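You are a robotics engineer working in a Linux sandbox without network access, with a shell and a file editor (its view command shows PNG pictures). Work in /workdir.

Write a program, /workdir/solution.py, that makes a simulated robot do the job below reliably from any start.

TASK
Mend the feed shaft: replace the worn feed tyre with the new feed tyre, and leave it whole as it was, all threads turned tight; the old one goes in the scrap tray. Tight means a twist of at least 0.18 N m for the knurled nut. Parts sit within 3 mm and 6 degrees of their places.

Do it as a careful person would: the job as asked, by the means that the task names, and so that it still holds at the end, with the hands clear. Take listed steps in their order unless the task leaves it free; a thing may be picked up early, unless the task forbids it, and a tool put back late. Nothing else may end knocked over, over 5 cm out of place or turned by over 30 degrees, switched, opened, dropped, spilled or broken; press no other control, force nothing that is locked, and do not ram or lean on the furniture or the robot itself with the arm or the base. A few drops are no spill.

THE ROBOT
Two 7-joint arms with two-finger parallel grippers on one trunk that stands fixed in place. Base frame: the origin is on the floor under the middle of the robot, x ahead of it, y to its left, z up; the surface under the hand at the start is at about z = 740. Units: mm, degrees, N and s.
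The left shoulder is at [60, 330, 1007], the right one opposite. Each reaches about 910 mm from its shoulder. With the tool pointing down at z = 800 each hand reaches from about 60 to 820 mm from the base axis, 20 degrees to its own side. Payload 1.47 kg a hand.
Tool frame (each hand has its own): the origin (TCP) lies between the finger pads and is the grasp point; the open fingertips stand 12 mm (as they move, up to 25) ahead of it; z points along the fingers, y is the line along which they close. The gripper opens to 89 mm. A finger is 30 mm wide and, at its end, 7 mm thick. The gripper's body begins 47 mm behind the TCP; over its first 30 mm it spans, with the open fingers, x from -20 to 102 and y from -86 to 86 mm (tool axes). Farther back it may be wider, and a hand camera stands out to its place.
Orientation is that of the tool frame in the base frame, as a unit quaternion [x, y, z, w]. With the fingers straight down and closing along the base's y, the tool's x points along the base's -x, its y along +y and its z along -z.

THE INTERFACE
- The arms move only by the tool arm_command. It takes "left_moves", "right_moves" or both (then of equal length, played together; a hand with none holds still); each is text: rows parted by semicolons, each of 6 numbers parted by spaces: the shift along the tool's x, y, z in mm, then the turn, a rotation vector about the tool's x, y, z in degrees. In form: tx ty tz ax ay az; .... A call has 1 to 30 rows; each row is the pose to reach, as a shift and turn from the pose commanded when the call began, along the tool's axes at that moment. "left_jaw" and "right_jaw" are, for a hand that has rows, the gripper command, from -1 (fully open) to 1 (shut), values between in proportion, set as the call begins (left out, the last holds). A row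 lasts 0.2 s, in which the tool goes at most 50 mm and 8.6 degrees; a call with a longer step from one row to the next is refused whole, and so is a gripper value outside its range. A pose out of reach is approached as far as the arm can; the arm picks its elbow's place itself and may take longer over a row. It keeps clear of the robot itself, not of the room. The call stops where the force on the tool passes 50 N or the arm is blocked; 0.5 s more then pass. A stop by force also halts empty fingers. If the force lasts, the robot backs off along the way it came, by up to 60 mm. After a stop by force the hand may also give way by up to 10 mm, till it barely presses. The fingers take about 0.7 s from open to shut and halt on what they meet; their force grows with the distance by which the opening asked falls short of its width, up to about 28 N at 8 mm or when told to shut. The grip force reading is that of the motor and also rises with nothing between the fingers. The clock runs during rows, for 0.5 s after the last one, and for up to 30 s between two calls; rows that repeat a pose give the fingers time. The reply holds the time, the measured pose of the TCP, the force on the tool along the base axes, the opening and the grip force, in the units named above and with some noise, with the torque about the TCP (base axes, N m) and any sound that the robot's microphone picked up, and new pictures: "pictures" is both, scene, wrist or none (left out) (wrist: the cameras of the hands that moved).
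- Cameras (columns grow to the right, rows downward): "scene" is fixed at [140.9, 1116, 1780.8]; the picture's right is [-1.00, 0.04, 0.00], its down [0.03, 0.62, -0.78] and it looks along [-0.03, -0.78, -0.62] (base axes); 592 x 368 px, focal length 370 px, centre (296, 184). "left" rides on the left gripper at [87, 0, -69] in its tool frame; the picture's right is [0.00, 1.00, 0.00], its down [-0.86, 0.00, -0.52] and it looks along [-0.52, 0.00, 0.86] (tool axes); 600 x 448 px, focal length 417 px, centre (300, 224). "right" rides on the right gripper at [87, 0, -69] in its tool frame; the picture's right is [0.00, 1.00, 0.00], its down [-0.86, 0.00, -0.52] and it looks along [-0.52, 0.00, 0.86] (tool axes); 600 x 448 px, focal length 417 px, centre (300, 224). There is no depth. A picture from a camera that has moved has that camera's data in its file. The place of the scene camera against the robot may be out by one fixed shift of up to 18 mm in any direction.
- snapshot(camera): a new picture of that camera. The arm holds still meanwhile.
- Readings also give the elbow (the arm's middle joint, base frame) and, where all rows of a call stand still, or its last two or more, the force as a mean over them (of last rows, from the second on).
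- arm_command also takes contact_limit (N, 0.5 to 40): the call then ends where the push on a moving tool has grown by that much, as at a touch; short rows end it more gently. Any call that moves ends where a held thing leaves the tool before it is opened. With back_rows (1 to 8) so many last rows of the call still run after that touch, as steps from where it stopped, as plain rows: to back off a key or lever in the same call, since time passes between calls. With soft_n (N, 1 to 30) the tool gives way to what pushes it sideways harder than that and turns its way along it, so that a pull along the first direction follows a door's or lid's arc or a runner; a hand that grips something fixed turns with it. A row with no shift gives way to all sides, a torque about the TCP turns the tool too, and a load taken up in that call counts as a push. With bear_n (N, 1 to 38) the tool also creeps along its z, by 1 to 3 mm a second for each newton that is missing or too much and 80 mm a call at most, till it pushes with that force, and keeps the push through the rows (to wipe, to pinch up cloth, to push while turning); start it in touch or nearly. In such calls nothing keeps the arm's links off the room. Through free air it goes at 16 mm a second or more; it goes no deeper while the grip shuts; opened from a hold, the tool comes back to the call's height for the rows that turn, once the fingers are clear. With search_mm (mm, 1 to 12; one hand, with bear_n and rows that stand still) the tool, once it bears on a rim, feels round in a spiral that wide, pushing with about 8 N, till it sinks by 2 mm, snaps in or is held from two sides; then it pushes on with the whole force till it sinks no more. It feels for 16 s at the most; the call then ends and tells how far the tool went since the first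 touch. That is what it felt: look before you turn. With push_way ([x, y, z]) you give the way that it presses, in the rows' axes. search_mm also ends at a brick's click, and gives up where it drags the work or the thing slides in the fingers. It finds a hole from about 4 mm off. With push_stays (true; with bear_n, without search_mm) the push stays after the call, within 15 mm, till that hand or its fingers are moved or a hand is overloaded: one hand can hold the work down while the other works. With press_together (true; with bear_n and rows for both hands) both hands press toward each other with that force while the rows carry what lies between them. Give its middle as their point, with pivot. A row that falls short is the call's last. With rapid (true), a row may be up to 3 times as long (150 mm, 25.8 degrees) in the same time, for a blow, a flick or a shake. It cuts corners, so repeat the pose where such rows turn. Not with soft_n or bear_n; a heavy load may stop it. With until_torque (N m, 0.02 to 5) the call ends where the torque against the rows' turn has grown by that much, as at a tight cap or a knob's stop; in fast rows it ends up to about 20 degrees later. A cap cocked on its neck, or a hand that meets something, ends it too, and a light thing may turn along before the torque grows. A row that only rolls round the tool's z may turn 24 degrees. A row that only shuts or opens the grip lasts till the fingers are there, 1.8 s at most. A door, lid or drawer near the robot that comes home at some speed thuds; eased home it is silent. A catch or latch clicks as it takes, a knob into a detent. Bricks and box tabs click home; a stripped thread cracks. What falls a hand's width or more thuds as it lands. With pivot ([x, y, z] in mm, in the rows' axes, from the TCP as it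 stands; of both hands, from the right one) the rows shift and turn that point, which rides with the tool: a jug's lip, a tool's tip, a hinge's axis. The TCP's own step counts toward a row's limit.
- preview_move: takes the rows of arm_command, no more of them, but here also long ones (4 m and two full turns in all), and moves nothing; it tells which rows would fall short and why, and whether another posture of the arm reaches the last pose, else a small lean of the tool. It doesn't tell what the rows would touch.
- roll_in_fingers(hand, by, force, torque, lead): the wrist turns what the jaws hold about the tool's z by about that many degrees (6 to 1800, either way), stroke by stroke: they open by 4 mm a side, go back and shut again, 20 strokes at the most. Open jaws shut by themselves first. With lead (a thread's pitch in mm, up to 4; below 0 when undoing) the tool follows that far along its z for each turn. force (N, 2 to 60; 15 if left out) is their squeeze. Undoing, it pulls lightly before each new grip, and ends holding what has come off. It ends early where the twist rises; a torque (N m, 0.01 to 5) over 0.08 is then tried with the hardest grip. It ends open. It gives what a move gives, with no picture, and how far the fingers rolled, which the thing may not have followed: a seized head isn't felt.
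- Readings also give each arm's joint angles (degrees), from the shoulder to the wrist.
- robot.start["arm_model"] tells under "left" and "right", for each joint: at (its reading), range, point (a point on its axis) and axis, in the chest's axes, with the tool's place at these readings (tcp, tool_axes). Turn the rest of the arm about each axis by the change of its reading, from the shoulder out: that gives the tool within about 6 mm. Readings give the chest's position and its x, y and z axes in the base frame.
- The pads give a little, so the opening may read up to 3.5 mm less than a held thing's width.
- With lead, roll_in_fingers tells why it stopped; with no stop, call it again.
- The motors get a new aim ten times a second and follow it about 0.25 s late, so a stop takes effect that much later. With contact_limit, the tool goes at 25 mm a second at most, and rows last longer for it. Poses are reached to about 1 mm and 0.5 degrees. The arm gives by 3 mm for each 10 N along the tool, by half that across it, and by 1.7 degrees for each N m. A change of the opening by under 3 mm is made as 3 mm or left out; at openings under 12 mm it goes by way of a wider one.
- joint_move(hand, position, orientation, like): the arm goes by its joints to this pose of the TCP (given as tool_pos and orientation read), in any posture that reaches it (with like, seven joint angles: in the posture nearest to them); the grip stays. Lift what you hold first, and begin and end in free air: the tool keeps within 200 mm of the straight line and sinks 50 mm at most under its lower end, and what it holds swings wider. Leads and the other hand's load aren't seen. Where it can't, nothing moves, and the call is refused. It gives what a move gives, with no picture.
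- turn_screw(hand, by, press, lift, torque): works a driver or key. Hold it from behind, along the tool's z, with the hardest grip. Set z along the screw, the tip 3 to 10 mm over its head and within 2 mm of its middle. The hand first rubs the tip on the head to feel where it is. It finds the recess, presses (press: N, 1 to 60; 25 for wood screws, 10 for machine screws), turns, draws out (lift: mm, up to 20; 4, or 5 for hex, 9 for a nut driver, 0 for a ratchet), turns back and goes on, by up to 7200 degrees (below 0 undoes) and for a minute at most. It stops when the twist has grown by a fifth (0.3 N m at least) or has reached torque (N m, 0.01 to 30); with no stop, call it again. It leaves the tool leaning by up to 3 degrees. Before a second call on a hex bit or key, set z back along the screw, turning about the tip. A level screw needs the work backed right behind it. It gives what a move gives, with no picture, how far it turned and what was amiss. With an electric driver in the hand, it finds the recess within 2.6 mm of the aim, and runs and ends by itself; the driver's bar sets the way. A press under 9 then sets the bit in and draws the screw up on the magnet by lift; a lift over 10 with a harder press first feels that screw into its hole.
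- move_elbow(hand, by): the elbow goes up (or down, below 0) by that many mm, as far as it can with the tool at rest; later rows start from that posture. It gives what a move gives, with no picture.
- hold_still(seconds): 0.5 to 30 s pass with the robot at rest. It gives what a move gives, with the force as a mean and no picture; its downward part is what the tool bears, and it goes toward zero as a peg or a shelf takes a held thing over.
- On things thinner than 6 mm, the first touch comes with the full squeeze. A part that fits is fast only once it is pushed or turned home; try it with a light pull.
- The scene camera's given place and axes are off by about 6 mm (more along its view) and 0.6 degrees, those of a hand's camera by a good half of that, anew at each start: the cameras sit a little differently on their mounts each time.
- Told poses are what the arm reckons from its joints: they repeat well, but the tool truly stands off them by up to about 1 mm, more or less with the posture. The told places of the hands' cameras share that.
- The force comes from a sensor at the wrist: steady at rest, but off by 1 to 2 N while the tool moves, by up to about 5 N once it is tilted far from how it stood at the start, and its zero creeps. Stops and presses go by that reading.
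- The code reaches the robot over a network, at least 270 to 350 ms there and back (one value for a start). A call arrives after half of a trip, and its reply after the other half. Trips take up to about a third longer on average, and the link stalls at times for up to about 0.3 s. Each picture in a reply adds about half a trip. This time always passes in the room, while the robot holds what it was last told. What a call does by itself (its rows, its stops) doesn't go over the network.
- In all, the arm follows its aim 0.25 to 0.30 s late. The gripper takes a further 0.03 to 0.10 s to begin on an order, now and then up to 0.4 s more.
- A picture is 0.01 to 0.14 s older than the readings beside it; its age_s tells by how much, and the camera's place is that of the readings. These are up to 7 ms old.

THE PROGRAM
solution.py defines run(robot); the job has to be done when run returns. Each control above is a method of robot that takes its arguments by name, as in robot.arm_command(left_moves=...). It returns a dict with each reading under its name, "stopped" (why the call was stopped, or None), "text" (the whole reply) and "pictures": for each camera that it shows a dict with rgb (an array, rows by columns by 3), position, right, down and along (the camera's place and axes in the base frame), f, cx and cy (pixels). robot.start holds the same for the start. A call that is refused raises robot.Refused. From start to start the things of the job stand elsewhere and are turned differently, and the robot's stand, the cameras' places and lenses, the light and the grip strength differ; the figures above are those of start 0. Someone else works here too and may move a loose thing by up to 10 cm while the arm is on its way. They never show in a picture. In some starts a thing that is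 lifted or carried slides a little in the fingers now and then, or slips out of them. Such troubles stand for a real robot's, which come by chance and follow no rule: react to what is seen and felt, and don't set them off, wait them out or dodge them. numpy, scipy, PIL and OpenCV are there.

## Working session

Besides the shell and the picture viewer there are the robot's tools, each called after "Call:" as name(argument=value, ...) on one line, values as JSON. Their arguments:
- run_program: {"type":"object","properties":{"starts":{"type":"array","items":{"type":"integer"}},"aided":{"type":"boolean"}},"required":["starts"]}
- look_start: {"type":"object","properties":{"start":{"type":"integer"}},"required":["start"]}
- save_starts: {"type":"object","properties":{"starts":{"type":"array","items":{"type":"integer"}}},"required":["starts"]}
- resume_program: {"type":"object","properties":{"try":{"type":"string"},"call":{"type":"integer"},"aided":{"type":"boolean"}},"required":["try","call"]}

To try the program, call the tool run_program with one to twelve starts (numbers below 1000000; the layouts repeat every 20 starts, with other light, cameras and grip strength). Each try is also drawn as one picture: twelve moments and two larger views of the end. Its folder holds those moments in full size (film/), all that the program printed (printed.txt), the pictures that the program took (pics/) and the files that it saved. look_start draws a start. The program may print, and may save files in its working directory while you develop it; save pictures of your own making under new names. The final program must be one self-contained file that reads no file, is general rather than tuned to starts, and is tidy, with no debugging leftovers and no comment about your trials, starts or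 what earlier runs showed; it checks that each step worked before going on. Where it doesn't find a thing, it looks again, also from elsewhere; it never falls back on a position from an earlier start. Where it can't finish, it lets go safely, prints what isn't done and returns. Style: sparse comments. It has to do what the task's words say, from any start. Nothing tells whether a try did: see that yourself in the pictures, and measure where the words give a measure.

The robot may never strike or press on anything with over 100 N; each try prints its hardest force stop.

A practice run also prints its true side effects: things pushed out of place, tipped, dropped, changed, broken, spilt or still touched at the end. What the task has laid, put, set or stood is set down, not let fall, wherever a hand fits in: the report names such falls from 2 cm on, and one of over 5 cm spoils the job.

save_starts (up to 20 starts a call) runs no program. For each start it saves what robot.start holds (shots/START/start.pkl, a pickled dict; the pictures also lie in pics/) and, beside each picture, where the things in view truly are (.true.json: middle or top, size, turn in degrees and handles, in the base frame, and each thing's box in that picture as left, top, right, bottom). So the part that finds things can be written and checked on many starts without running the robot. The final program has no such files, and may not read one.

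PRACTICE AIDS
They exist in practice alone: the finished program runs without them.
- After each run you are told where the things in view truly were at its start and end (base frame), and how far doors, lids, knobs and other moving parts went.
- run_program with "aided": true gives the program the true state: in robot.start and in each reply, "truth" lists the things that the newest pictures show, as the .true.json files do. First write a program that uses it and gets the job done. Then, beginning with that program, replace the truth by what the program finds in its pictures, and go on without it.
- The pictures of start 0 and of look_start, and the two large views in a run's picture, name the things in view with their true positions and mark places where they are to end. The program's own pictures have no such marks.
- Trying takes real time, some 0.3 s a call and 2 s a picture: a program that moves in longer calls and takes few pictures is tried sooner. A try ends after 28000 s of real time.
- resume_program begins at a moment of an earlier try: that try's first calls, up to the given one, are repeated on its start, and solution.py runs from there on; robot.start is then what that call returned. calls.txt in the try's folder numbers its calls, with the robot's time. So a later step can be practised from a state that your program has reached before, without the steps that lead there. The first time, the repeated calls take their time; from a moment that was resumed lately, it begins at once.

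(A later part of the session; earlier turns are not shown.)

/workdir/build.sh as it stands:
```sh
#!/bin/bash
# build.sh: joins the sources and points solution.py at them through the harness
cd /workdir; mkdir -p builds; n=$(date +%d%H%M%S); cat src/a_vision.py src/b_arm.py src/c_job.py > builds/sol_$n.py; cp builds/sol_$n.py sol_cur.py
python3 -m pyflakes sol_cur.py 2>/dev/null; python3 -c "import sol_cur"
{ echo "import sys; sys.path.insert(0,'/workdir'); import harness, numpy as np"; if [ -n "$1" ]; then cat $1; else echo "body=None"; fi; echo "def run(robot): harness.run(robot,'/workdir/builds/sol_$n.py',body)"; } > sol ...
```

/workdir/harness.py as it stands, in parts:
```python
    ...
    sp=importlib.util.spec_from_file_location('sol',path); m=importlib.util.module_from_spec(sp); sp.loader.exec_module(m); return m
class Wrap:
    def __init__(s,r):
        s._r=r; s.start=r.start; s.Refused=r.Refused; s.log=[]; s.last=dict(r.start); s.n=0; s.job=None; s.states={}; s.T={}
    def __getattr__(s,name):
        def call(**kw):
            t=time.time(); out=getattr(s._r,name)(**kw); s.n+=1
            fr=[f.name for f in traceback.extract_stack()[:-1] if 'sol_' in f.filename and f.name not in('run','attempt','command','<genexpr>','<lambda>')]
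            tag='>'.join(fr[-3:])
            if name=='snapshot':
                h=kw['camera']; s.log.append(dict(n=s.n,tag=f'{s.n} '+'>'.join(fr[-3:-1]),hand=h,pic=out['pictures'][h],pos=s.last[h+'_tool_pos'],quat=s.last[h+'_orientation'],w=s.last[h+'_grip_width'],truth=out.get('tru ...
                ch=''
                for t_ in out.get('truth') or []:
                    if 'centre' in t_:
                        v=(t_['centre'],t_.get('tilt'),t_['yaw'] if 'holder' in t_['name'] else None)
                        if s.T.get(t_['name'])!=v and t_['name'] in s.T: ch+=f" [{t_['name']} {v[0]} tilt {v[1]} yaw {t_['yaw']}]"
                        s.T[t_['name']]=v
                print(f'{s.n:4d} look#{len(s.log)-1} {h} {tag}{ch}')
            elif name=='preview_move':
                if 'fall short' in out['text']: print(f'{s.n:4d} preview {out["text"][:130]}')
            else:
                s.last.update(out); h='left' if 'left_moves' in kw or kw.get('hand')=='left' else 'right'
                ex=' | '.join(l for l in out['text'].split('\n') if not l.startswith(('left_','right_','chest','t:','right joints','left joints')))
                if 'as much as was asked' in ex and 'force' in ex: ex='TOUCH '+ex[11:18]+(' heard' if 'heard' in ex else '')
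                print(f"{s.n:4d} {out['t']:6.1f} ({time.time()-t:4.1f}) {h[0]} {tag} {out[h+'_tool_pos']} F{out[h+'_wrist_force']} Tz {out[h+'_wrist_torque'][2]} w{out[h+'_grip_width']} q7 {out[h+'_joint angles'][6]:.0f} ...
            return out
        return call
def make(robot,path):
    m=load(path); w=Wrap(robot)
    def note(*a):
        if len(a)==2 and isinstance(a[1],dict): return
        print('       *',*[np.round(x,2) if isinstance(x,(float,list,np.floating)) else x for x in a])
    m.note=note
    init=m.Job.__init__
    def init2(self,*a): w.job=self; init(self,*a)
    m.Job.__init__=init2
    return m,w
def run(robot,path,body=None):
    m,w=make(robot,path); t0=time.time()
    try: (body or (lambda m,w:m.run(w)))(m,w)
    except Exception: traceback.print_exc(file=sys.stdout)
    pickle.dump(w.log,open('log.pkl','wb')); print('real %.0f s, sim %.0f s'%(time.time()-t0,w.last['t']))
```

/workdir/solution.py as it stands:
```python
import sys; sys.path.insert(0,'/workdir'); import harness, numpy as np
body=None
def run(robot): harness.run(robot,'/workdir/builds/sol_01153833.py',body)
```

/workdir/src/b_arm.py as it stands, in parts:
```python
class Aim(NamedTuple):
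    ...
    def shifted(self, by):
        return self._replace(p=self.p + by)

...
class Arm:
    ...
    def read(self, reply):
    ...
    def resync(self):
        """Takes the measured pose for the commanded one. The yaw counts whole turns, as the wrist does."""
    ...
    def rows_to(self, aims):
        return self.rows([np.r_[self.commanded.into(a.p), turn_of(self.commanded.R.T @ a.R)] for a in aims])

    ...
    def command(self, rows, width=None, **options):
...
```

```bash
cd /workdir && sed -n 290,560p src/c_job.py; cat ov.py exp1.py
```

```text
        options += [(heading, 0.0, 0.0), (heading + 180, 0.0, 0.0)]
        for yaw, tilt, then in options:
            def plan(pose, yaw=arm.yaw_at(pose.p, yaw), tilt=tilt):
                # The fingers' lowest corner ends just over the support, as deep round the part as it gets.
                aim = Aim(pose.p, yaw, tilt)
                corner = np.array([15.0 * np.sign(tilt), 0.0, finger_reach(part.width)])
                room = min(part.depth(pose.R), part.radius if lean > 45 else part.height / 2) - 2.0
                ahead = turn(UP * yaw)[:, 0] * (9.0 if lean > 45 else 15.0) * np.sign(tilt)
                return aim.shifted(-room * UP - ahead - aim.R @ corner)

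            if self.feasible(arm, plan(pose), part):
                return plan, then
        return None, 0.0

    def shift(self, arm, part, view):
        """Stands a part up, or brings it to where the right hand can take it."""
        plan, then = self.plan_shift(arm, part)
        if plan is None:
            arm, view = self.locate(part, self.left if arm is self.right else self.right)
            plan, then = self.plan_shift(arm, part)
        if plan is None:
            raise Setback(f"neither hand can get at the {part.name}")
        self.pick(arm, part, view, plan)
        self.put_aside(arm, arm.aim.p, then)

    def fetch(self, part):
        """Ends with the part standing in the right hand."""
        for _ in range(6):
            arm, view = self.locate(part)
            plan = arm is self.right and self.loose[part].lean < 8 and self.plan_pick(arm, part, part.tilt)
            if plan:
                return self.pick(arm, part, view, plan)
            self.shift(arm, part, view)
        raise Setback(f"the {part.name} won't stand up")

    # ---- on the shaft

    def on_axis(self, z):
        return np.array([*self.holder.p[:2], z])

    def surround(self, part, gap):
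        """Lowers the open fingers round the top part and returns its pose."""
        arm, z = self.right, part.seat + gap * (gap > 1.5)

        def aim():
            return aim_for(self.on_axis(z), part.hold(part.tilt), arm.yaw_at(self.holder.p), part.tilt)

        arm.move(aim().shifted(max(SHAFT_TOP - z + part.height / 2 + 10, 30) * UP), width=part.width + 16)
        if not self.track_holder(arm.look()):
            raise Setback("the shaft holder has moved")
        arm.move(aim().at_height(arm.aim.p[2] - 5), aim(), step=20.0)
        return Frame(self.on_axis(z))

    def wind(self, wrist):
        """Turns the open hand to about this wrist angle and centres it on the nut. Returns the nut's gap."""
        arm = self.right
        arm.roll(arm.wrist - wrist, 0.0, NUT.width + 12)
        view = arm.look()
        gap = gap_on_shaft(NUT, view, self.holder) if self.track_holder(view) else None
        if gap is None:
            raise Setback("the knurled nut isn't seen on the shaft")
        arm.move(aim_for(self.on_axis(NUT.seat + gap), NUT.hold(0.0), arm.aim.yaw))
        return gap

    def unscrew(self):
        """Turns the nut until a light pull lifts it, and returns its pose."""
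        arm = self.right
        for _ in range(12):
            gap = self.wind(155.0)
            if gap < 2:
                arm.roll(30.0, 0.1, 0.0, swing=6.0)
            sweep = arm.wrist + 155.0
            if arm.roll(sweep, PITCH * sweep / 360, 0.0, until_torque=0.25):
                raise Setback("the knurled nut turns too hard")
            if gap + PITCH * sweep / 360 > THREAD - 1:
                rest = min(arm.force[2], 0.0)
                arm.move(arm.aim.shifted(2.2 * UP))
                if arm.force[2] > rest - 2.0:
                    return Frame(arm.tool.out(NUT.hold(0.0)))
        raise Setback("the knurled nut doesn't come off")

    def take_off(self, part, gap):
        arm, pose = self.right, self.surround(part, gap)
        self.close_on(arm, part, self.unscrew() if part is NUT else pose)
        self.stack.remove(part)
        arm.move(arm.aim.shifted((SHAFT_TOP + 14 - arm.underside()) * UP), step=10.0)
        arm.regard(arm.look())

    def shaft_aim(self, z):
        """The aim that holds the part upright on the shaft's axis with its underside at z."""
        arm = self.right
        axis = arm.grip.R[:, 2] * -np.sign(arm.grip.R[2, 2])
        tilt = np.degrees(np.arctan2(-axis[0], -axis[2]))
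        return aim_for(self.on_axis(z + arm.held.height / 2), arm.grip.p, arm.yaw_at(self.holder.p), tilt)

    def thread_on(self, part):
        """Puts the held part over the shaft's tip."""
        arm = self.right
        hover = self.shaft_aim(SHAFT_TOP + (14 if part.tilt else 30))
        arm.move(arm.aim.at_height(hover.p[2]), hover)
        view = arm.look()
        if not arm.regard(view) or not self.track_holder(view):
            raise Setback(f"the {part.name} and the shaft aren't both seen")
        aim = self.shaft_aim(SHAFT_TOP + 3)
        if abs(aim.tilt - part.tilt) > 8 or abs(arm.grip.p - part.hold(part.tilt)).max() > 8:
            raise Setback(f"the {part.name} has slid too far in the fingers")
        for _ in range(4):
            arm.move(aim, step=15.0)
            if apart(arm.tool.p, aim.p) < 0.35:
                break
        if arm.move(self.shaft_aim(SHAFT_TOP - 5), step=1.6, touch=3.0):
            note("RIM", arm.tool.out(arm.grip.p) - self.holder.p)
            arm.press(np.zeros((2, 3)), bear_n=5, search_mm=3)
            if arm.underside() > SHAFT_TOP - 2.5:
                raise Setback(f"the {part.name} didn't go over the shaft")
            self.holder = Frame(np.r_[arm.tool.out(arm.grip.p)[:2], self.holder.p[2]], self.holder.R)

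    def slide_down(self, part):
        """Lowers the held part to its seat. A small circle frees it where it catches below the thread."""
        arm = self.right
        seat = part.seat - part.height / 2 + THREAD * (part is NUT)
        for radius in (0.7, 0.9, 1.1, 0.0):
            arm.move(self.shaft_aim(seat - 5), step=2.0 if part is NUT else 5.0, touch=4.0)
            note("lowered", part.name, arm.underside() - seat)
            if arm.underside() < seat + 3 or not radius:
                break
            circle = [min(0.3 + 0.1 * k, radius) * turn(UP * 45 * k)[:, 0] for k in range(11)]
            arm.press(circle + [np.zeros(3)], bear_n=2)
        self.stack = [other for other in self.stack if other is not part] + [part]
        arm.release()

    def run_down(self):
        """Turns the nut until it binds, and tells whether it is down then."""
        arm = self.right
        for _ in range(12):
            gap = self.wind(-155.0)
            sweep = 155.0 - arm.wrist
            if arm.roll(-sweep, -PITCH * sweep / 360 - 0.3, 0.0, swing=12.0 if gap < 3 else 23.0, until_torque=0.1):
                return gap < 4
        return False

    def tighten(self):
        """Turns the nut on slowly until the wrist reads the twist."""
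        arm = self.right
        arm.jaw(NUT.width + 12)
        self.wind(-90.0)
        rest = arm.twist
        for _ in range(4):
            arm.roll(-30.0, -0.1, 0.0, swing=2.0, until_torque=max(TIGHT + 0.02 - (rest - arm.twist), 0.02))
            note("twist", rest - arm.twist)
            if rest - arm.twist > TIGHT:
                return arm.jaw(NUT.width + 12)
        raise Setback("the knurled nut doesn't get tight")

    # ---- the steps

    def strip(self, part):
        gap = self.gap(part)
        if gap is None:
            self.locate(part)
        else:
            self.take_off(part, gap)
            self.put_aside(self.right, self.holder.p - [60, 90, 0], 0.0)

    def is_scrapped(self):
        view = self.locate(WORN)[1]
        self.find_tray([view], self.tray.p)
        pose = self.loose[WORN]
        return abs(self.tray.into(pose.p)[:2]).max() < 45 and pose.p[2] < TABLE + 30

    def scrap(self):
        arm = self.right
        gap = None if WORN in self.loose else self.gap(WORN)
        if gap is not None:
            self.take_off(WORN, gap)
        elif self.is_scrapped():
            return
        else:
            self.fetch(WORN)
        aim = self.resting_aim(arm, self.tray.p + 4 * UP, arm.aim.tilt)
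        if aim is None:
            raise Setback("there is no way into the scrap tray")
        self.set_down(arm, aim, OVER_SHAFT)
        if not self.is_scrapped():
            raise Setback("the worn feed tyre isn't in the scrap tray")

    def fit(self, part):
        gap = None if part in self.loose else self.gap(part)
        limit = 1.8 + THREAD * (part is NUT)
        if gap is None:
            self.fetch(part)
            self.thread_on(part)
        elif gap > limit:
            self.close_on(self.right, part, self.surround(part, gap))
        else:
            return gap
        self.slide_down(part)
        gap = self.gap(part)
        if gap is None or gap > limit:
            raise Setback(f"the {part.name} isn't on its seat")
        return gap

    def screw_on(self):
        self.surround(NUT, self.fit(NUT))
        if not self.run_down():
            self.right.jaw(NUT.width + 12)
            self.strip(NUT)
            raise Setback("the knurled nut didn't run down its thread")
        self.tighten()
        gap = self.gap(NUT)
        if gap is None or gap > 1.8:
            raise Setback("the knurled nut isn't down")

    def steps(self):
        yield "find the shaft, the tray and the new tyre", self.survey
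        for part in (NUT, BUSH, DISC, SPACER):
            yield f"take off the {part.name}", partial(self.strip, part)
        yield "put the worn feed tyre in the scrap tray", self.scrap
        for part in (NEW, SPACER, DISC, BUSH):
            yield f"fit the {part.name}", partial(self.fit, part)
        yield "screw the knurled nut on tight", self.screw_on

    def recover(self):
        """Sets down what is held and lifts the hands clear."""
        for arm in (self.right, self.left):
            if arm.held:
                middle = arm.tool.out(arm.grip.p)
                if apart(middle, self.holder.p) < 5 and arm.underside() < SHAFT_TOP - 3:
                    arm.release()
                else:
                    self.put_aside(arm, middle, arm.aim.tilt)
            if arm.aim.p[2] < CRUISE - 5:
                arm.jaw(min(arm.width + 14, OPEN))
                arm.move(arm.aim.at_height(CRUISE), step=20.0)

    def attempt(self, step):
        for self.tries in range(8):
            try:
                if self.tries:
                    self.recover()
                step()
                return True
            except Setback as why:
                print(f"setback: {why}")
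        return False

    def withdraw(self):
        self.recover()
        self.right.park()
        self.left.park()


def run(robot):
    job = Job(robot)
    steps = list(job.steps())
    while steps and job.attempt(steps[0][1]):
        steps.pop(0)
    if not job.attempt(job.withdraw):
        steps.append(("clear the hands", None))
    print("not done: " + "; ".join(name for name, _ in steps) if steps else "the feed shaft is mended")
# helpers to rebuild views from a log and draw overlays
import pickle,importlib,cv2,numpy as np,sol_cur as m
np.set_printoptions(suppress=True,linewidth=250,precision=2)
PARTS={p.name:p for p in (m.NUT,m.BUSH,m.DISC,m.SPACER,m.WORN,m.NEW)}
def log(run): return pickle.load(open(f'/workdir/runs/{run}/log.pkl','rb'))
def toolof(e):
    x,y,z,w=e['quat']; h=np.array([x,y,z]); return m.Frame(np.array(e['pos'],float),m.turn(m.unit(h)*2*np.degrees(np.arctan2(np.linalg.norm(h),w))))
def view(e,mount=None): return m.View(e['pic'],toolof(e),e['w'],e['mount'] if mount is None else mount,e['white'])
def truth(e,name):
    for t in e['truth'] or []:
        if t['name']==name and 'centre' in t: return t
def draw(e,v,items,crop=None,sc=2,label=''):
    im=cv2.resize(e['pic']['rgb'][...,::-1].copy(),None,fx=sc,fy=sc,interpolation=cv2.INTER_CUBIC)
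    for body,pose,col in items:
        for p in v.project(body.outline(v,pose)[0]): cv2.circle(im,tuple(int(round(c)) for c in ((p+.5)*sc-.5)*8),8,col,-1,cv2.LINE_AA,3)
    if crop: im=im[int(crop[1]*sc):int(crop[3]*sc),int(crop[0]*sc):int(crop[2]*sc)].copy()
    cv2.putText(im,label or e['tag'],(4,14),0,0.45,(0,255,255),1); return im
def sheet(ims,cols,out='/workdir/v/a.png'):
    H=max(i.shape[0] for i in ims); W=max(i.shape[1] for i in ims); rows=-(-len(ims)//cols); S=np.zeros((rows*H,cols*W,3),np.uint8)
    for k,i in enumerate(ims): S[k//cols*H:k//cols*H+i.shape[0],k%cols*W:k%cols*W+i.shape[1]]=i
    cv2.imwrite(out,S)
def crop_at(v,p,h=55):
    c=np.clip(v.project(np.array(p,float)),[h,h],[600-h,448-h]); return (int(c[0]-h),int(c[1]-h),int(c[0]+h),int(c[1]+h))
def body(m,w):
    arm=m.Arm.__new__(m.Arm); arm.robot=w; arm.side='right'; arm.sign=-1; arm.shoulder=np.array([60.,-330.]); arm.held=None
    arm.read(w.start); arm.resync(); print(arm.tool.p)
    down=list(-arm.tool.R[2])
    a=np.radians(np.arange(1,13)*45.)
    r=np.minimum(0.3+0.1*np.arange(12),0.9); r[-1]=0
    rows=[np.r_[arm.tool.R.T@np.array([x*np.cos(b),x*np.sin(b),0]),0,0,0] for x,b in zip(r,a)]
    arm.command(arm.rows(rows),bear_n=2,push_way=down)
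    arm.resync(); print(arm.tool.p)
    print(w.hold_still(seconds=0.5)['text'])
```

```bash
cd /workdir && python3 - <<'E'
s=open('harness.py').read()
s=s.replace("class Wrap:","""import builtins
TR=[]
def print(*a,**k): TR.append(' '.join(str(x) for x in a))
class Wrap:""")
s=s.replace("    m.note=note\n","""    m.note=note
    def say(*a): builtins.print(f'[{w.n} t{w.last["t"]:.0f}]',*a); print('!!!!!!',*a)
    m.print=say
""")
s=s.replace("""    except Exception: traceback.print_exc(file=sys.stdout)
    pickle.dump(w.log,open('log.pkl','wb')); print('real %.0f s, sim %.0f s'%(time.time()-t0,w.last['t']))""","""    except Exception: traceback.print_exc(file=sys.stdout)
    open('trace.txt','w').write('\\n'.join(TR)+'\\n')
    pickle.dump(w.log,open('log.pkl','wb')); builtins.print('real %.0f s, sim %.0f s, %d calls'%(time.time()-t0,w.last['t'],w.n))""")
open('harness.py','w').write(s)
E
cat harness.py | tail -22; ls runs | tail -30; ls runs/011_start9; grep -n "lowered\|RIM\|press" runs/011_start*/printed.txt | cut -c1-190 | head -120
```

```text
                if 'as much as was asked' in ex and 'force' in ex: ex='TOUCH '+ex[11:18]+(' heard' if 'heard' in ex else '')
                print(f"{s.n:4d} {out['t']:6.1f} ({time.time()-t:4.1f}) {h[0]} {tag} {out[h+'_tool_pos']} F{out[h+'_wrist_force']} Tz {out[h+'_wrist_torque'][2]} w{out[h+'_grip_width']} q7 {out[h+'_joint angles'][6]:.0f} {ex[:260]}")
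            return out
        return call
def make(robot,path):
    m=load(path); w=Wrap(robot)
    def note(*a):
        if len(a)==2 and isinstance(a[1],dict): return
        print('       *',*[np.round(x,2) if isinstance(x,(float,list,np.floating)) else x for x in a])
    m.note=note
    def say(*a): builtins.print(f'[{w.n} t{w.last["t"]:.0f}]',*a); print('!!!!!!',*a)
    m.print=say
    init=m.Job.__init__
    def init2(self,*a): w.job=self; init(self,*a)
    m.Job.__init__=init2
    return m,w
def run(robot,path,body=None):
    m,w=make(robot,path); t0=time.time()
    try: (body or (lambda m,w:m.run(w)))(m,w)
    except Exception: traceback.print_exc(file=sys.stdout)
    open('trace.txt','w').write('\n'.join(TR)+'\n')
    pickle.dump(w.log,open('log.pkl','wb')); builtins.print('real %.0f s, sim %.0f s, %d calls'%(time.time()-t0,w.last['t'],w.n))
002_start0
003_start0
004_start0
005_start0
006_start0
007_start0
008_start2
008_start8
009_start0
009_start2
009_start5
009_start6
010_start6
011_start1
011_start15
011_start16
011_start19
011_start2
011_start3
011_start4
011_start5
011_start6
011_start7
011_start8
011_start9
calls.txt
film
film.png
log.pkl
pics
printed.txt
solution.py
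runs/011_start1/printed.txt:191:       * lowered new feed tyre 76.29
runs/011_start1/printed.txt:192: 144  255.9 ( 3.9) r fit>slide_down>press [498.3, -108.8, 901.2] F[0.9, -0.5, 1.6] Tz -0.02 w37.5 q7 -96 
runs/011_start1/printed.txt:194:       * lowered new feed tyre 76.29
runs/011_start1/printed.txt:195: 146  260.4 ( 4.0) r fit>slide_down>press [498.3, -108.8, 901.2] F[1.5, -0.5, 2.1] Tz 0.0 w37.5 q7 -96 
runs/011_start1/printed.txt:197:       * lowered new feed tyre 76.3
runs/011_start1/printed.txt:198: 148  265.0 ( 3.9) r fit>slide_down>press [498.3, -108.8, 901.2] F[1.3, -0.8, 1.9] Tz 0.0 w37.5 q7 -96 
runs/011_start1/printed.txt:200:       * lowered new feed tyre 76.3
runs/011_start1/printed.txt:218:       * lowered new feed tyre 75.14
runs/011_start1/printed.txt:219: 161  283.3 ( 3.9) r fit>slide_down>press [498.9, -108.4, 885.6] F[1.0, -0.5, -0.8] Tz 0.0 w37.5 q7 -95 
runs/011_start1/printed.txt:221:       * lowered new feed tyre 8.12
runs/011_start1/printed.txt:222: 163  290.2 ( 5.8) r fit>slide_down>press [498.5, -109.2, 823.7] F[3.7, 0.1, 1.3] Tz -0.03 w37.5 q7 -83 
runs/011_start1/printed.txt:224:       * lowered new feed tyre -1.48
runs/011_start1/printed.txt:248:       * lowered long spacer 52.69
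runs/011_start1/printed.txt:249: 182  319.8 ( 4.3) r fit>slide_down>press [505.5, -110.1, 897.0] F[-0.3, -0.1, 0.1] Tz -0.01 w16.5 q7 -144 
runs/011_start1/printed.txt:251:       * lowered long spacer 0.19
runs/011_start1/printed.txt:276:       * lowered guide disc 26.75
runs/011_start1/printed.txt:277: 202  352.6 ( 6.7) r fit>slide_down>press [506.4, -110.5, 893.3] F[-0.1, -0.2, 0.0] Tz 0.0 w32.7 q7 -143 
runs/011_start1/printed.txt:279:       * lowered guide disc -0.05
runs/011_start1/printed.txt:326:       * lowered brass bush 1.11
runs/011_start1/printed.txt:352:       * lowered knurled nut -0.34
runs/011_start16/printed.txt:176:       * lowered new feed tyre 76.75
runs/011_start16/printed.txt:177: 134  251.1 ( 4.3) r fit>slide_down>press [597.9, -8.1, 901.4] F[1.4, -1.0, 0.7] Tz 0.04 w38.2 q7 -130 
runs/011_start16/printed.txt:179:       * lowered new feed tyre 76.7
runs/011_start16/printed.txt:180: 136  255.8 ( 4.0) r fit>slide_down>press [597.9, -8.1, 901.4] F[1.5, -1.5, 0.8] Tz 0.03 w38.2 q7 -130 
runs/011_start16/printed.txt:182:       * lowered new feed tyre 76.7
runs/011_start16/printed.txt:183: 138  260.5 ( 4.0) r fit>slide_down>press [598.0, -8.1, 901.4] F[1.3, -1.3, 0.6] Tz 0.05 w38.2 q7 -130 
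runs/011_start16/printed.txt:185:       * lowered new feed tyre 76.7
runs/011_start16/printed.txt:203:       * lowered new feed tyre 78.13
runs/011_start16/printed.txt:204: 151  278.9 ( 5.8) r fit>slide_down>press [598.1, -8.1, 902.7] F[1.8, -0.9, 1.0] Tz 0.04 w37.4 q7 -130 
runs/011_start16/printed.txt:206:       * lowered new feed tyre 78.13
runs/011_start16/printed.txt:207: 153  283.6 ( 4.1) r fit>slide_down>press [598.2, -8.0, 902.7] F[1.4, -1.1, 0.6] Tz 0.03 w37.4 q7 -129 
runs/011_start16/printed.txt:209:       * lowered new feed tyre 78.13
runs/011_start16/printed.txt:210: 155  288.2 ( 4.0) r fit>slide_down>press [598.2, -8.0, 902.7] F[1.1, -0.7, 0.7] Tz 0.04 w37.4 q7 -129 
runs/011_start16/printed.txt:212:       * lowered new feed tyre 78.13
runs/011_start16/printed.txt:230:       * lowered new feed tyre 77.72
runs/011_start16/printed.txt:231: 168  307.5 ( 3.8) r fit>slide_down>press [597.6, -8.2, 891.0] F[1.2, -0.7, -0.3] Tz 0.04 w37.4 q7 -127 
runs/011_start16/printed.txt:233:       * lowered new feed tyre 1.02
runs/011_start16/printed.txt:258:       * lowered long spacer -0.03
runs/011_start16/printed.txt:285:       * lowered guide disc -0.5
runs/011_start16/printed.txt:311:       * lowered brass bush 11.62
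runs/011_start16/printed.txt:312: 227  401.6 ( 6.6) r fit>slide_down>press [605.5, -10.0, 886.4] F[0.8, 0.1, -0.8] Tz 0.01 w20.5 q7 -149 
runs/011_start16/printed.txt:314:       * lowered brass bush -1.48
runs/011_start16/printed.txt:343:       * lowered knurled nut -0.7
runs/011_start2/printed.txt:201:       * lowered new feed tyre 76.73
runs/011_start2/printed.txt:202: 152  264.4 ( 3.5) r fit>slide_down>press [598.7, -9.2, 893.3] F[0.3, -1.3, -0.3] Tz 0.08 w38.8 q7 -126 
runs/011_start2/printed.txt:204:       * lowered new feed tyre 0.43
runs/011_start2/printed.txt:229:       * lowered long spacer -0.76
runs/011_start2/printed.txt:253:       * lowered guide disc -0.05
runs/011_start2/printed.txt:279:       * lowered brass bush -0.25
runs/011_start2/printed.txt:305:       * lowered knurled nut -0.92
runs/011_start3/printed.txt:178:       * lowered new feed tyre 76.48
runs/011_start3/printed.txt:179: 136  250.3 ( 4.2) r fit>slide_down>press [547.6, -9.1, 901.4] F[0.3, 0.3, 0.9] Tz -0.02 w37.6 q7 -114 
runs/011_start3/printed.txt:181:       * lowered new feed tyre 76.48
runs/011_start3/printed.txt:182: 138  254.9 ( 4.7) r fit>slide_down>press [547.6, -9.1, 901.4] F[0.2, 0.1, 0.8] Tz -0.03 w37.6 q7 -114 
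runs/011_start3/printed.txt:184:       * lowered new feed tyre 76.48
runs/011_start3/printed.txt:185: 140  259.6 ( 4.0) r fit>slide_down>press [547.7, -8.9, 901.4] F[-0.3, 0.5, 0.7] Tz -0.03 w37.6 q7 -114 
runs/011_start3/printed.txt:187:       * lowered new feed tyre 76.48
runs/011_start3/printed.txt:205:       * lowered new feed tyre 76.43
runs/011_start3/printed.txt:206: 153  278.3 ( 4.1) r fit>slide_down>press [547.7, -9.3, 901.4] F[0.2, 0.1, 1.1] Tz -0.02 w37.6 q7 -114 
runs/011_start3/printed.txt:208:       * lowered new feed tyre 76.35
runs/011_start3/printed.txt:209: 155  282.9 ( 3.9) r fit>slide_down>press [547.7, -9.0, 901.4] F[0.2, 1.0, 0.2] Tz -0.03 w37.6 q7 -114 
runs/011_start3/printed.txt:211:       * lowered new feed tyre 76.35
runs/011_start3/printed.txt:212: 157  287.5 ( 6.0) r fit>slide_down>press [547.7, -9.0, 901.4] F[0.3, 0.3, 0.8] Tz -0.02 w37.6 q7 -114 
runs/011_start3/printed.txt:214:       * lowered new feed tyre 76.35
runs/011_start3/printed.txt:232:       * lowered new feed tyre 2.8
runs/011_start3/printed.txt:258:       * lowered long spacer -0.25
runs/011_start4/printed.txt:179:       * lowered new feed tyre 76.56
runs/011_start4/printed.txt:180: 137  246.0 ( 3.6) r fit>slide_down>press [547.5, -59.3, 897.4] F[0.1, 0.8, 0.3] Tz -0.02 w38.9 q7 -112 
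runs/011_start4/printed.txt:182:       * lowered new feed tyre -0.13
runs/011_start4/printed.txt:206:       * lowered long spacer 51.78
runs/011_start4/printed.txt:207: 156  278.1 ( 3.6) r fit>slide_down>press [555.1, -60.3, 894.1] F[0.0, 0.0, 0.2] Tz 0.01 w16.8 q7 -150 
runs/011_start4/printed.txt:209:       * lowered long spacer -0.72
runs/011_start4/printed.txt:233:       * lowered guide disc -2.62
runs/011_start4/printed.txt:257:       * lowered brass bush 0.44
runs/011_start5/printed.txt:202:       * lowered new feed tyre -1.1
runs/011_start5/printed.txt:225:       * RIM [ -0.26  -0.27 158.95]
runs/011_start5/printed.txt:226: 170  313.1 ( 5.5) r fit>thread_on>press [606.7, -160.4, 902.1] F[0.5, 0.1, 0.1] Tz 0.0 w16.4 q7 -125 the right tool went since the first touch: [-0.3, -0.3, 
runs/011_start5/printed.txt:228:       * lowered long spacer 52.04
runs/011_start5/printed.txt:229: 172  317.8 ( 5.0) r fit>slide_down>press [606.9, -160.1, 902.1] F[0.1, 0.1, 0.2] Tz 0.0 w16.4 q7 -125 
runs/011_start5/printed.txt:231:       * lowered long spacer 52.04
runs/011_start5/printed.txt:232: 174  322.4 ( 4.8) r fit>slide_down>press [606.8, -160.2, 898.5] F[-0.6, 0.4, -0.4] Tz -0.01 w16.4 q7 -125 
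runs/011_start5/printed.txt:234:       * lowered long spacer -0.46
runs/011_start5/printed.txt:258:       * lowered guide disc 27.17
runs/011_start5/printed.txt:259: 193  352.2 ( 5.9) r fit>slide_down>press [606.9, -159.8, 892.4] F[-0.1, -0.3, -0.3] Tz 0.0 w32.4 q7 -124 
runs/011_start5/printed.txt:261:       * lowered guide disc 0.17
runs/011_start5/printed.txt:285:       * lowered brass bush 13.62
runs/011_start5/printed.txt:286: 212  380.1 ( 9.4) r fit>slide_down>press [606.9, -160.1, 897.4] F[-2.6, -0.3, 1.5] Tz 0.0 w20.0 q7 -124 
runs/011_start5/printed.txt:288:       * lowered brass bush 13.62
runs/011_start5/printed.txt:289: 214  384.6 ( 9.1) r fit>slide_down>press [606.9, -160.3, 897.4] F[0.0, 0.2, 0.2] Tz -0.01 w20.0 q7 -124 
runs/011_start5/printed.txt:291:       * lowered brass bush 13.62
runs/011_start5/printed.txt:292: 216  389.2 ( 8.4) r fit>slide_down>press [606.9, -160.1, 897.4] F[0.0, -0.2, 0.6] Tz -0.01 w20.0 q7 -124 
runs/011_start5/printed.txt:294:       * lowered brass bush 13.62
runs/011_start5/printed.txt:312:       * lowered brass bush 14.54
runs/011_start5/printed.txt:313: 229  405.8 ( 7.0) r fit>slide_down>press [607.4, -159.7, 890.0] F[-0.4, -0.2, 0.1] Tz -0.01 w20.4 q7 -124 
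runs/011_start5/printed.txt:315:       * lowered brass bush 1.14
runs/011_start6/printed.txt:191:       * lowered new feed tyre -0.31
runs/011_start6/printed.txt:218:       * lowered long spacer 52.19
runs/011_start6/printed.txt:219: 167  292.0 ( 4.5) r fit>slide_down>press [605.3, -108.8, 895.5] F[-0.1, -0.4, -0.1] Tz 0.01 w16.4 q7 -156 
runs/011_start6/printed.txt:221:       * lowered long spacer -0.41
runs/011_start6/printed.txt:245:       * lowered guide disc -0.48
runs/011_start6/printed.txt:271:       * RIM [ -0.05   0.04 153.15]
runs/011_start6/printed.txt:272: 205  351.4 (14.4) r fit>thread_on>press [604.7, -108.8, 884.0] F[0.5, -0.2, 0.6] Tz 0.01 w20.0 q7 -156 the right tool went since the first touch: [-1.3, 0.3,
runs/011_start6/printed.txt:274:       * lowered brass bush -0.42
runs/011_start6/printed.txt:301:       * lowered knurled nut -1.19
runs/011_start7/printed.txt:178:       * RIM [  0.38  -0.43 156.9 ]
runs/011_start7/printed.txt:179: 136  247.7 (11.3) r fit>thread_on>press [499.7, -108.4, 843.5] F[0.5, -0.4, 1.3] Tz 0.02 w37.4 q7 -73 the right tool went since the first touch: [1.8, 0.2, -
runs/011_start7/printed.txt:181:       * lowered new feed tyre -0.54
runs/011_start7/printed.txt:206:       * lowered long spacer 52.75
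runs/011_start7/printed.txt:207: 156  281.0 ( 4.6) r fit>slide_down>press [505.7, -109.3, 900.1] F[0.1, -0.4, 0.2] Tz 0.02 w16.4 q7 -100 
runs/011_start7/printed.txt:209:       * lowered long spacer -0.05
runs/011_start7/printed.txt:236:       * lowered guide disc 26.44
runs/011_start7/printed.txt:237: 178  314.6 ( 7.1) r fit>slide_down>press [505.9, -110.1, 896.9] F[3.0, -1.0, 0.0] Tz 0.02 w32.9 q7 -101 
runs/011_start7/printed.txt:239:       * lowered guide disc -0.36
runs/011_start7/printed.txt:263:       * lowered brass bush -0.02
runs/011_start7/printed.txt:290:       * lowered knurled nut -0.48
runs/011_start8/printed.txt:175:       * RIM [  0.09  -0.19 157.83]
runs/011_start8/printed.txt:176: 133  254.1 ( 6.4) r fit>thread_on>press [598.0, -8.1, 900.1] F[0.1, -0.5, 0.5] Tz 0.0 w38.5 q7 -132 the right tool went since the first touch: [0.6, -0.2, -1
runs/011_start8/printed.txt:178:       * lowered new feed tyre 75.68
runs/011_start8/printed.txt:179: 135  258.8 ( 3.6) r fit>slide_down>press [598.3, -8.3, 898.0] F[-0.5, -0.1, -0.3] Tz -0.02 w38.5 q7 -132 
runs/011_start8/printed.txt:181:       * lowered new feed tyre -0.84
```

```bash
cd /workdir && for r in 011_start4 011_start5 011_start19 011_start3 011_start1 009_start5 009_start2 009_start6; do echo == $r; grep -n -B2 -A1 "slipped" runs/$r/printed.txt | cut -c1-330 | head -8; done
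```

```text
== 011_start4
273-       * in hand knurled nut [ 0.57  0.09 19.73] [-0.11 -0.    0.13] 0.13 0.87
274- 204  345.5 ( 2.5) r fit>thread_on>move [498.4, -148.6, 944.3] F[-0.3, 0.1, 0.6] Tz 0.0 w0.0 q7 -141 heard: thud | stopped in row 8 (right hand): the held thing left the tool; the commanded pose is now the measured one
275:setback: the knurled nut slipped out of the fingers
276- 205  347.0 ( 1.1) r visit_holder>look_from>move [554.8, -60.6, 941.5] F[0.1, -0.3, 0.2] Tz 0.01 w60.0 q7 -148 heard: thud, thud
== 011_start5
79-       * in hand knurled nut [-1.13 -0.31 19.67] [0.09 0.15 0.2 ] 0.18 0.91
80-  60  129.3 ( 2.6) r put_aside>set_down>move [529.6, -264.4, 879.2] F[0.3, 0.3, -0.1] Tz 0.01 w0.0 q7 -133 heard: thud | stopped in row 9 (right hand): the held thing left the tool; the commanded pose is now the measured one
81:setback: the knurled nut slipped out of the fingers
82-  61  130.6 ( 1.2) r recover>jaw [530.1, -264.3, 879.0] F[-0.1, 0.2, -0.2] Tz 0.01 w14.0 q7 -133 heard: thud, thud
== 011_start19
== 011_start3
274-       * in hand guide disc [-0.09  0.35 19.76] [ 0.41 -0.   -0.44] 0.05 0.9
275- 201  353.4 ( 2.6) r fit>thread_on>move [534.2, -15.2, 944.1] F[0.1, 0.5, 0.0] Tz 0.0 w0.0 q7 -148 heard: thud | stopped in row 10 (right hand): the held thing left the tool; the commanded pose is now the measured one
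276:setback: the guide disc slipped out of the fingers
277- 202  355.1 ( 0.9) r visit_holder>look_from>move [554.3, -9.5, 941.8] F[-0.1, 0.3, 0.0] Tz 0.0 w59.9 q7 -148 
== 011_start1
295-       * in hand brass bush [ 0.28  0.02 19.89] [-0.33  0.01  0.29] 0.16 0.88
296- 216  370.9 ( 2.1) r fit>thread_on>move [403.8, -142.1, 943.5] F[0.2, 0.2, 0.1] Tz 0.0 w0.0 q7 -136 heard: thud | stopped in row 7 (right hand): the held thing left the tool; the commanded pose is now the measured one
297:setback: the brass bush slipped out of the fingers
298- 217  373.2 ( 1.2) r visit_holder>look_from>move [504.6, -110.3, 941.7] F[0.1, 0.3, 0.1] Tz 0.0 w60.3 q7 -142 
== 009_start5
== 009_start2
== 009_start6
```

View /workdir/runs/011_start4/film.png

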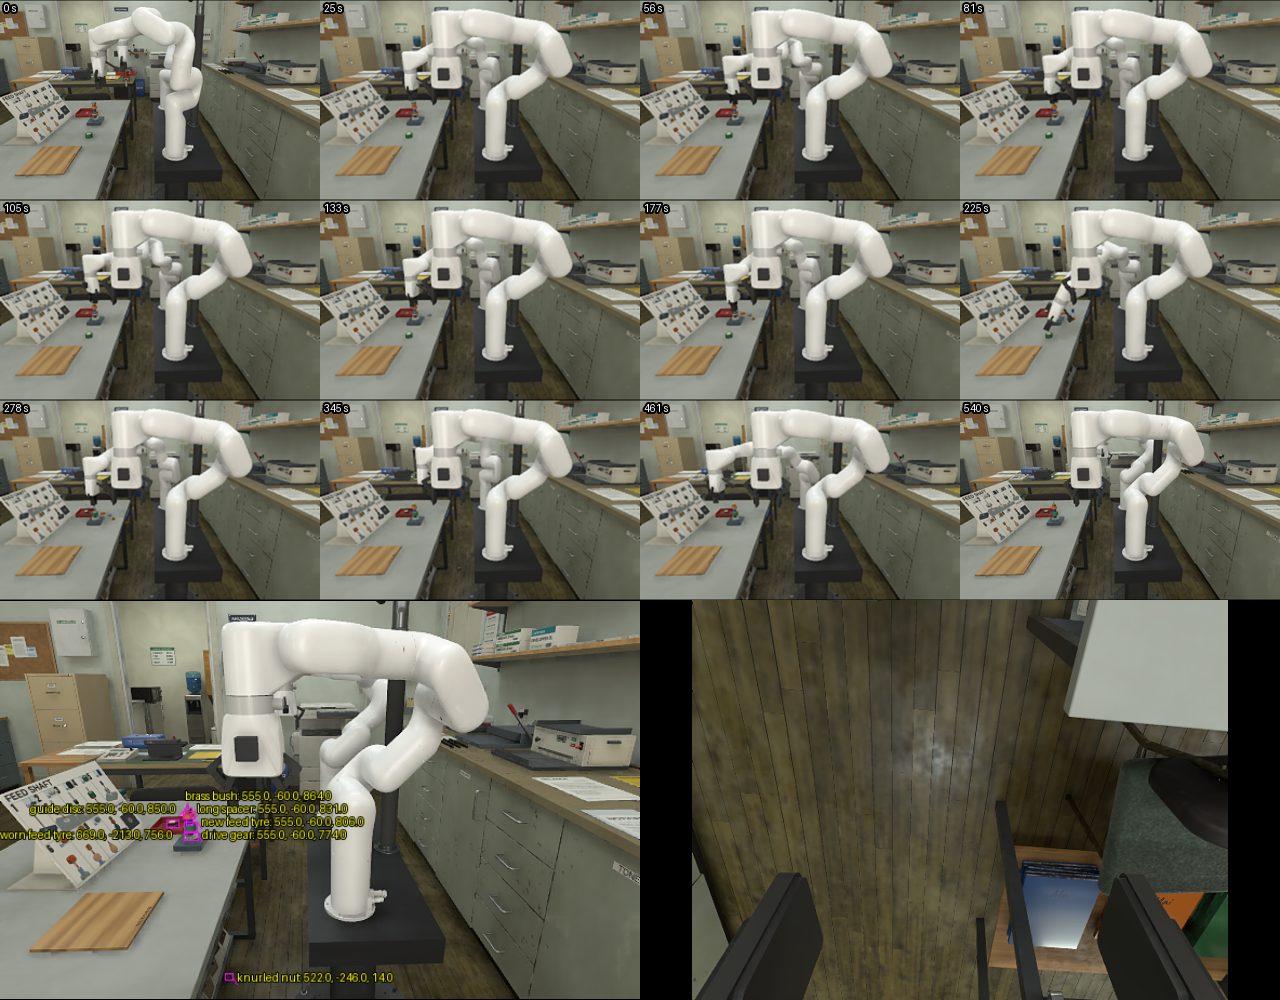

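```bash
cd /workdir && sed -n 168,178p runs/011_start16/printed.txt | cut -c1-200; sed -n 130,136p runs/011_start16/calls.txt | cut -c1-160
cat > exp2.py <<'E'
def body(m,w):
    arm=m.Arm.__new__(m.Arm); arm.robot=w; arm.side='right'; arm.sign=-1; arm.shoulder=np.array([60.,-330.]); arm.held=None
    arm.read(w.start); arm.resync(); base=arm.aim.shifted(4*m.UP)
    def go(d):
        aim=base.shifted(np.array(d,float))
        arm.command(arm.rows_to([aim]*3)); arm.aim=aim; arm.commanded=aim.frame
        print(d, np.round(arm.tool.p-base.p,2), arm.force)
    go([0,0,0])
    for x in (1,2,3,2,1,0,-1,0,1): go([x,0,0])
    for y in (-1,-2,-3,-2,-1,0,1,2,0): go([1,y,0])
E
./build.sh exp2.py
```

```text
       * in hand new feed tyre [ 3.35 -0.13 19.54] [ 0.46  0.15 -0.86] 0.33 0.88
 129  241.3 ( 3.9) r fit>thread_on>move [598.9, -8.7, 933.1] F[0.8, -0.7, -0.2] Tz 0.05 w38.2 q7 -132 
 130 look#37 right fit>thread_on>look [new feed tyre [605.0, -10.0, 914.0] tilt 1 yaw 34.0]
       * in hand new feed tyre [ 3.14  0.2  19.17] [-0.21  0.33 -0.36] 0.18 0.87
       * holder [605.2   -9.48 740.1 ] 179.93 [0.73 0.92]
 131  244.1 ( 2.0) r fit>thread_on>move [597.4, -8.2, 920.0] F[0.5, -0.5, -0.1] Tz 0.04 w38.2 q7 -131 
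 132  245.9 ( 1.9) r fit>thread_on>move [597.7, -8.0, 912.4] F[1.4, -1.8, 0.4] Tz 0.04 w38.2 q7 -130 
 133  247.8 ( 2.3) r fit>slide_down>move [597.7, -8.1, 901.4] F[0.7, -1.5, 1.0] Tz 0.04 w38.2 q7 -130 TOUCH row 4 (
       * lowered new feed tyre 76.75
 134  251.1 ( 4.3) r fit>slide_down>press [597.9, -8.1, 901.4] F[1.4, -1.0, 0.7] Tz 0.04 w38.2 q7 -130 
 135  252.4 ( 1.7) r fit>slide_down>move [597.9, -8.1, 901.4] F[1.2, -0.8, 0.0] Tz 0.03 w38.2 q7 -130 TOUCH row 2 (
130 241.7 s snapshot
131 244.1 s arm_command
132 245.9 s arm_command
133 247.8 s arm_command
134 251.1 s arm_command
135 252.4 s arm_command
136 255.8 s arm_command
```

Call:
resume_program(try="011_start16", call=133, aided=true)

```text
start 16: the program ran to its end; ended at 278 s after 19 calls; force stops 0; side effects: fs tyre is still touched; picture: runs/012_start16/film.png
truly, at the start (base frame, mm): drive gear middle [605.0, -10.0, 774.0], turned -90.0 degrees; new feed tyre middle [640.0, 96.0, 752.0], turned 40.0 degrees; long spacer middle [605.0, -10.0, 831.0], turned -90.0 degrees; guide disc middle [605.0, -10.0, 850.0], turned -90.0 degrees; brass bush middle [605.0, -10.0, 864.0], turned -90.0 degrees; knurled nut middle [605.0, -10.0, 879.0], turned -90.0 degrees; worn feed tyre middle [605.0, -10.0, 806.0], turned -90.0 degrees; scrap tray inside top [702.0, -180.0, 743.0], turned -111.0 degrees
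truly, at the end (base frame, mm): drive gear middle [605.0, -10.0, 774.0], turned -90.0 degrees; short spacer middle [605.0, -10.0, 787.0], turned -90.0 degrees; new feed tyre middle [605.0, -9.0, 886.0], turned 34.0 degrees; long spacer middle [490.0, -180.0, 753.0], turned -101.0 degrees; guide disc middle [565.0, -185.0, 746.0], turned -103.0 degrees; brass bush middle [495.0, -50.0, 747.0], turned -87.0 degrees; knurled nut middle [535.0, -115.0, 747.0], turned 107.0 degrees; worn feed tyre middle [700.0, -179.0, 756.0], turned -107.0 degrees; scrap tray inside top [702.0, -180.0, 743.0], turned -111.0 degrees; shaft holder middle [605.0, -10.0, 813.0], turned -90.0 degrees; scrap tray middle [702.0, -180.0, 754.0], turned -111.0 degrees; leaflet middle [910.0, 51.0, 873.0], turned -87.0 degrees
[0, 0, 0] [ 0.4 -0.2  0.2] [ 1.1 -0.7 -0.8]
[1, 0, 0] [ 1.6 -0.1 -0.3] [ 0.7 -0.6 -0.6]
[2, 0, 0] [ 1.9 -0.3 -0.4] [-1.6 -1.5 -0.1]
[3, 0, 0] [ 1.9 -0.3 -0.4] [-1.5 -1.4 -0.3]
[2, 0, 0] [ 1.9 -0.3 -0.5] [-1.5 -1.4 -0.2]
[1, 0, 0] [ 0.8 -0.6 -0.4] [ 0.9 -0.7 -0.4]
[0, 0, 0] [ 0.2 -0.4  0. ] [ 1.2 -1.7 -0.2]
[-1, 0, 0] [ 0.1 -0.4  0. ] [ 3.5 -1.1 -0.6]
[0, 0, 0] [ 0.1 -0.5  0. ] [ 1.3 -1.2  0. ]
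[1, 0, 0] [ 1.3 -0.4  0. ] [ 1.  -0.6 -0.3]
[1, -1, 0] [ 1.5 -1.6 -0.2] [ 0.6 -0.6 -0.5]
[1, -2, 0] [ 1.5 -1.4 -0.2] [ 0.7 -0.5 -0.4]
[1, -3, 0] [ 1.4 -1.7 -0.2] [ 1.1  1.8 -0.6]
[1, -2, 0] [ 1.3 -1.7 -0.2] [ 0.5  0.4 -0.1]
[1, -1, 0] [ 1.3 -0.7 -0.2] [ 0.7 -0.6 -0.4]
[1, 0, 0] [ 1.3  0.1 -0.4] [ 0.8 -1.3 -0.3]
[1, 1, 0] [ 1.3  0.2 -0.4] [ 0.1 -3.1  0. ]
[1, 2, 0] [ 1.3  0.2 -0.5] [-0.4 -4.2  0.4]
[1, 0, 0] [ 1.3  0.1 -0.5] [ 0.7 -1.6 -0.1]
real 39 s, sim 278 s, 19 calls
```

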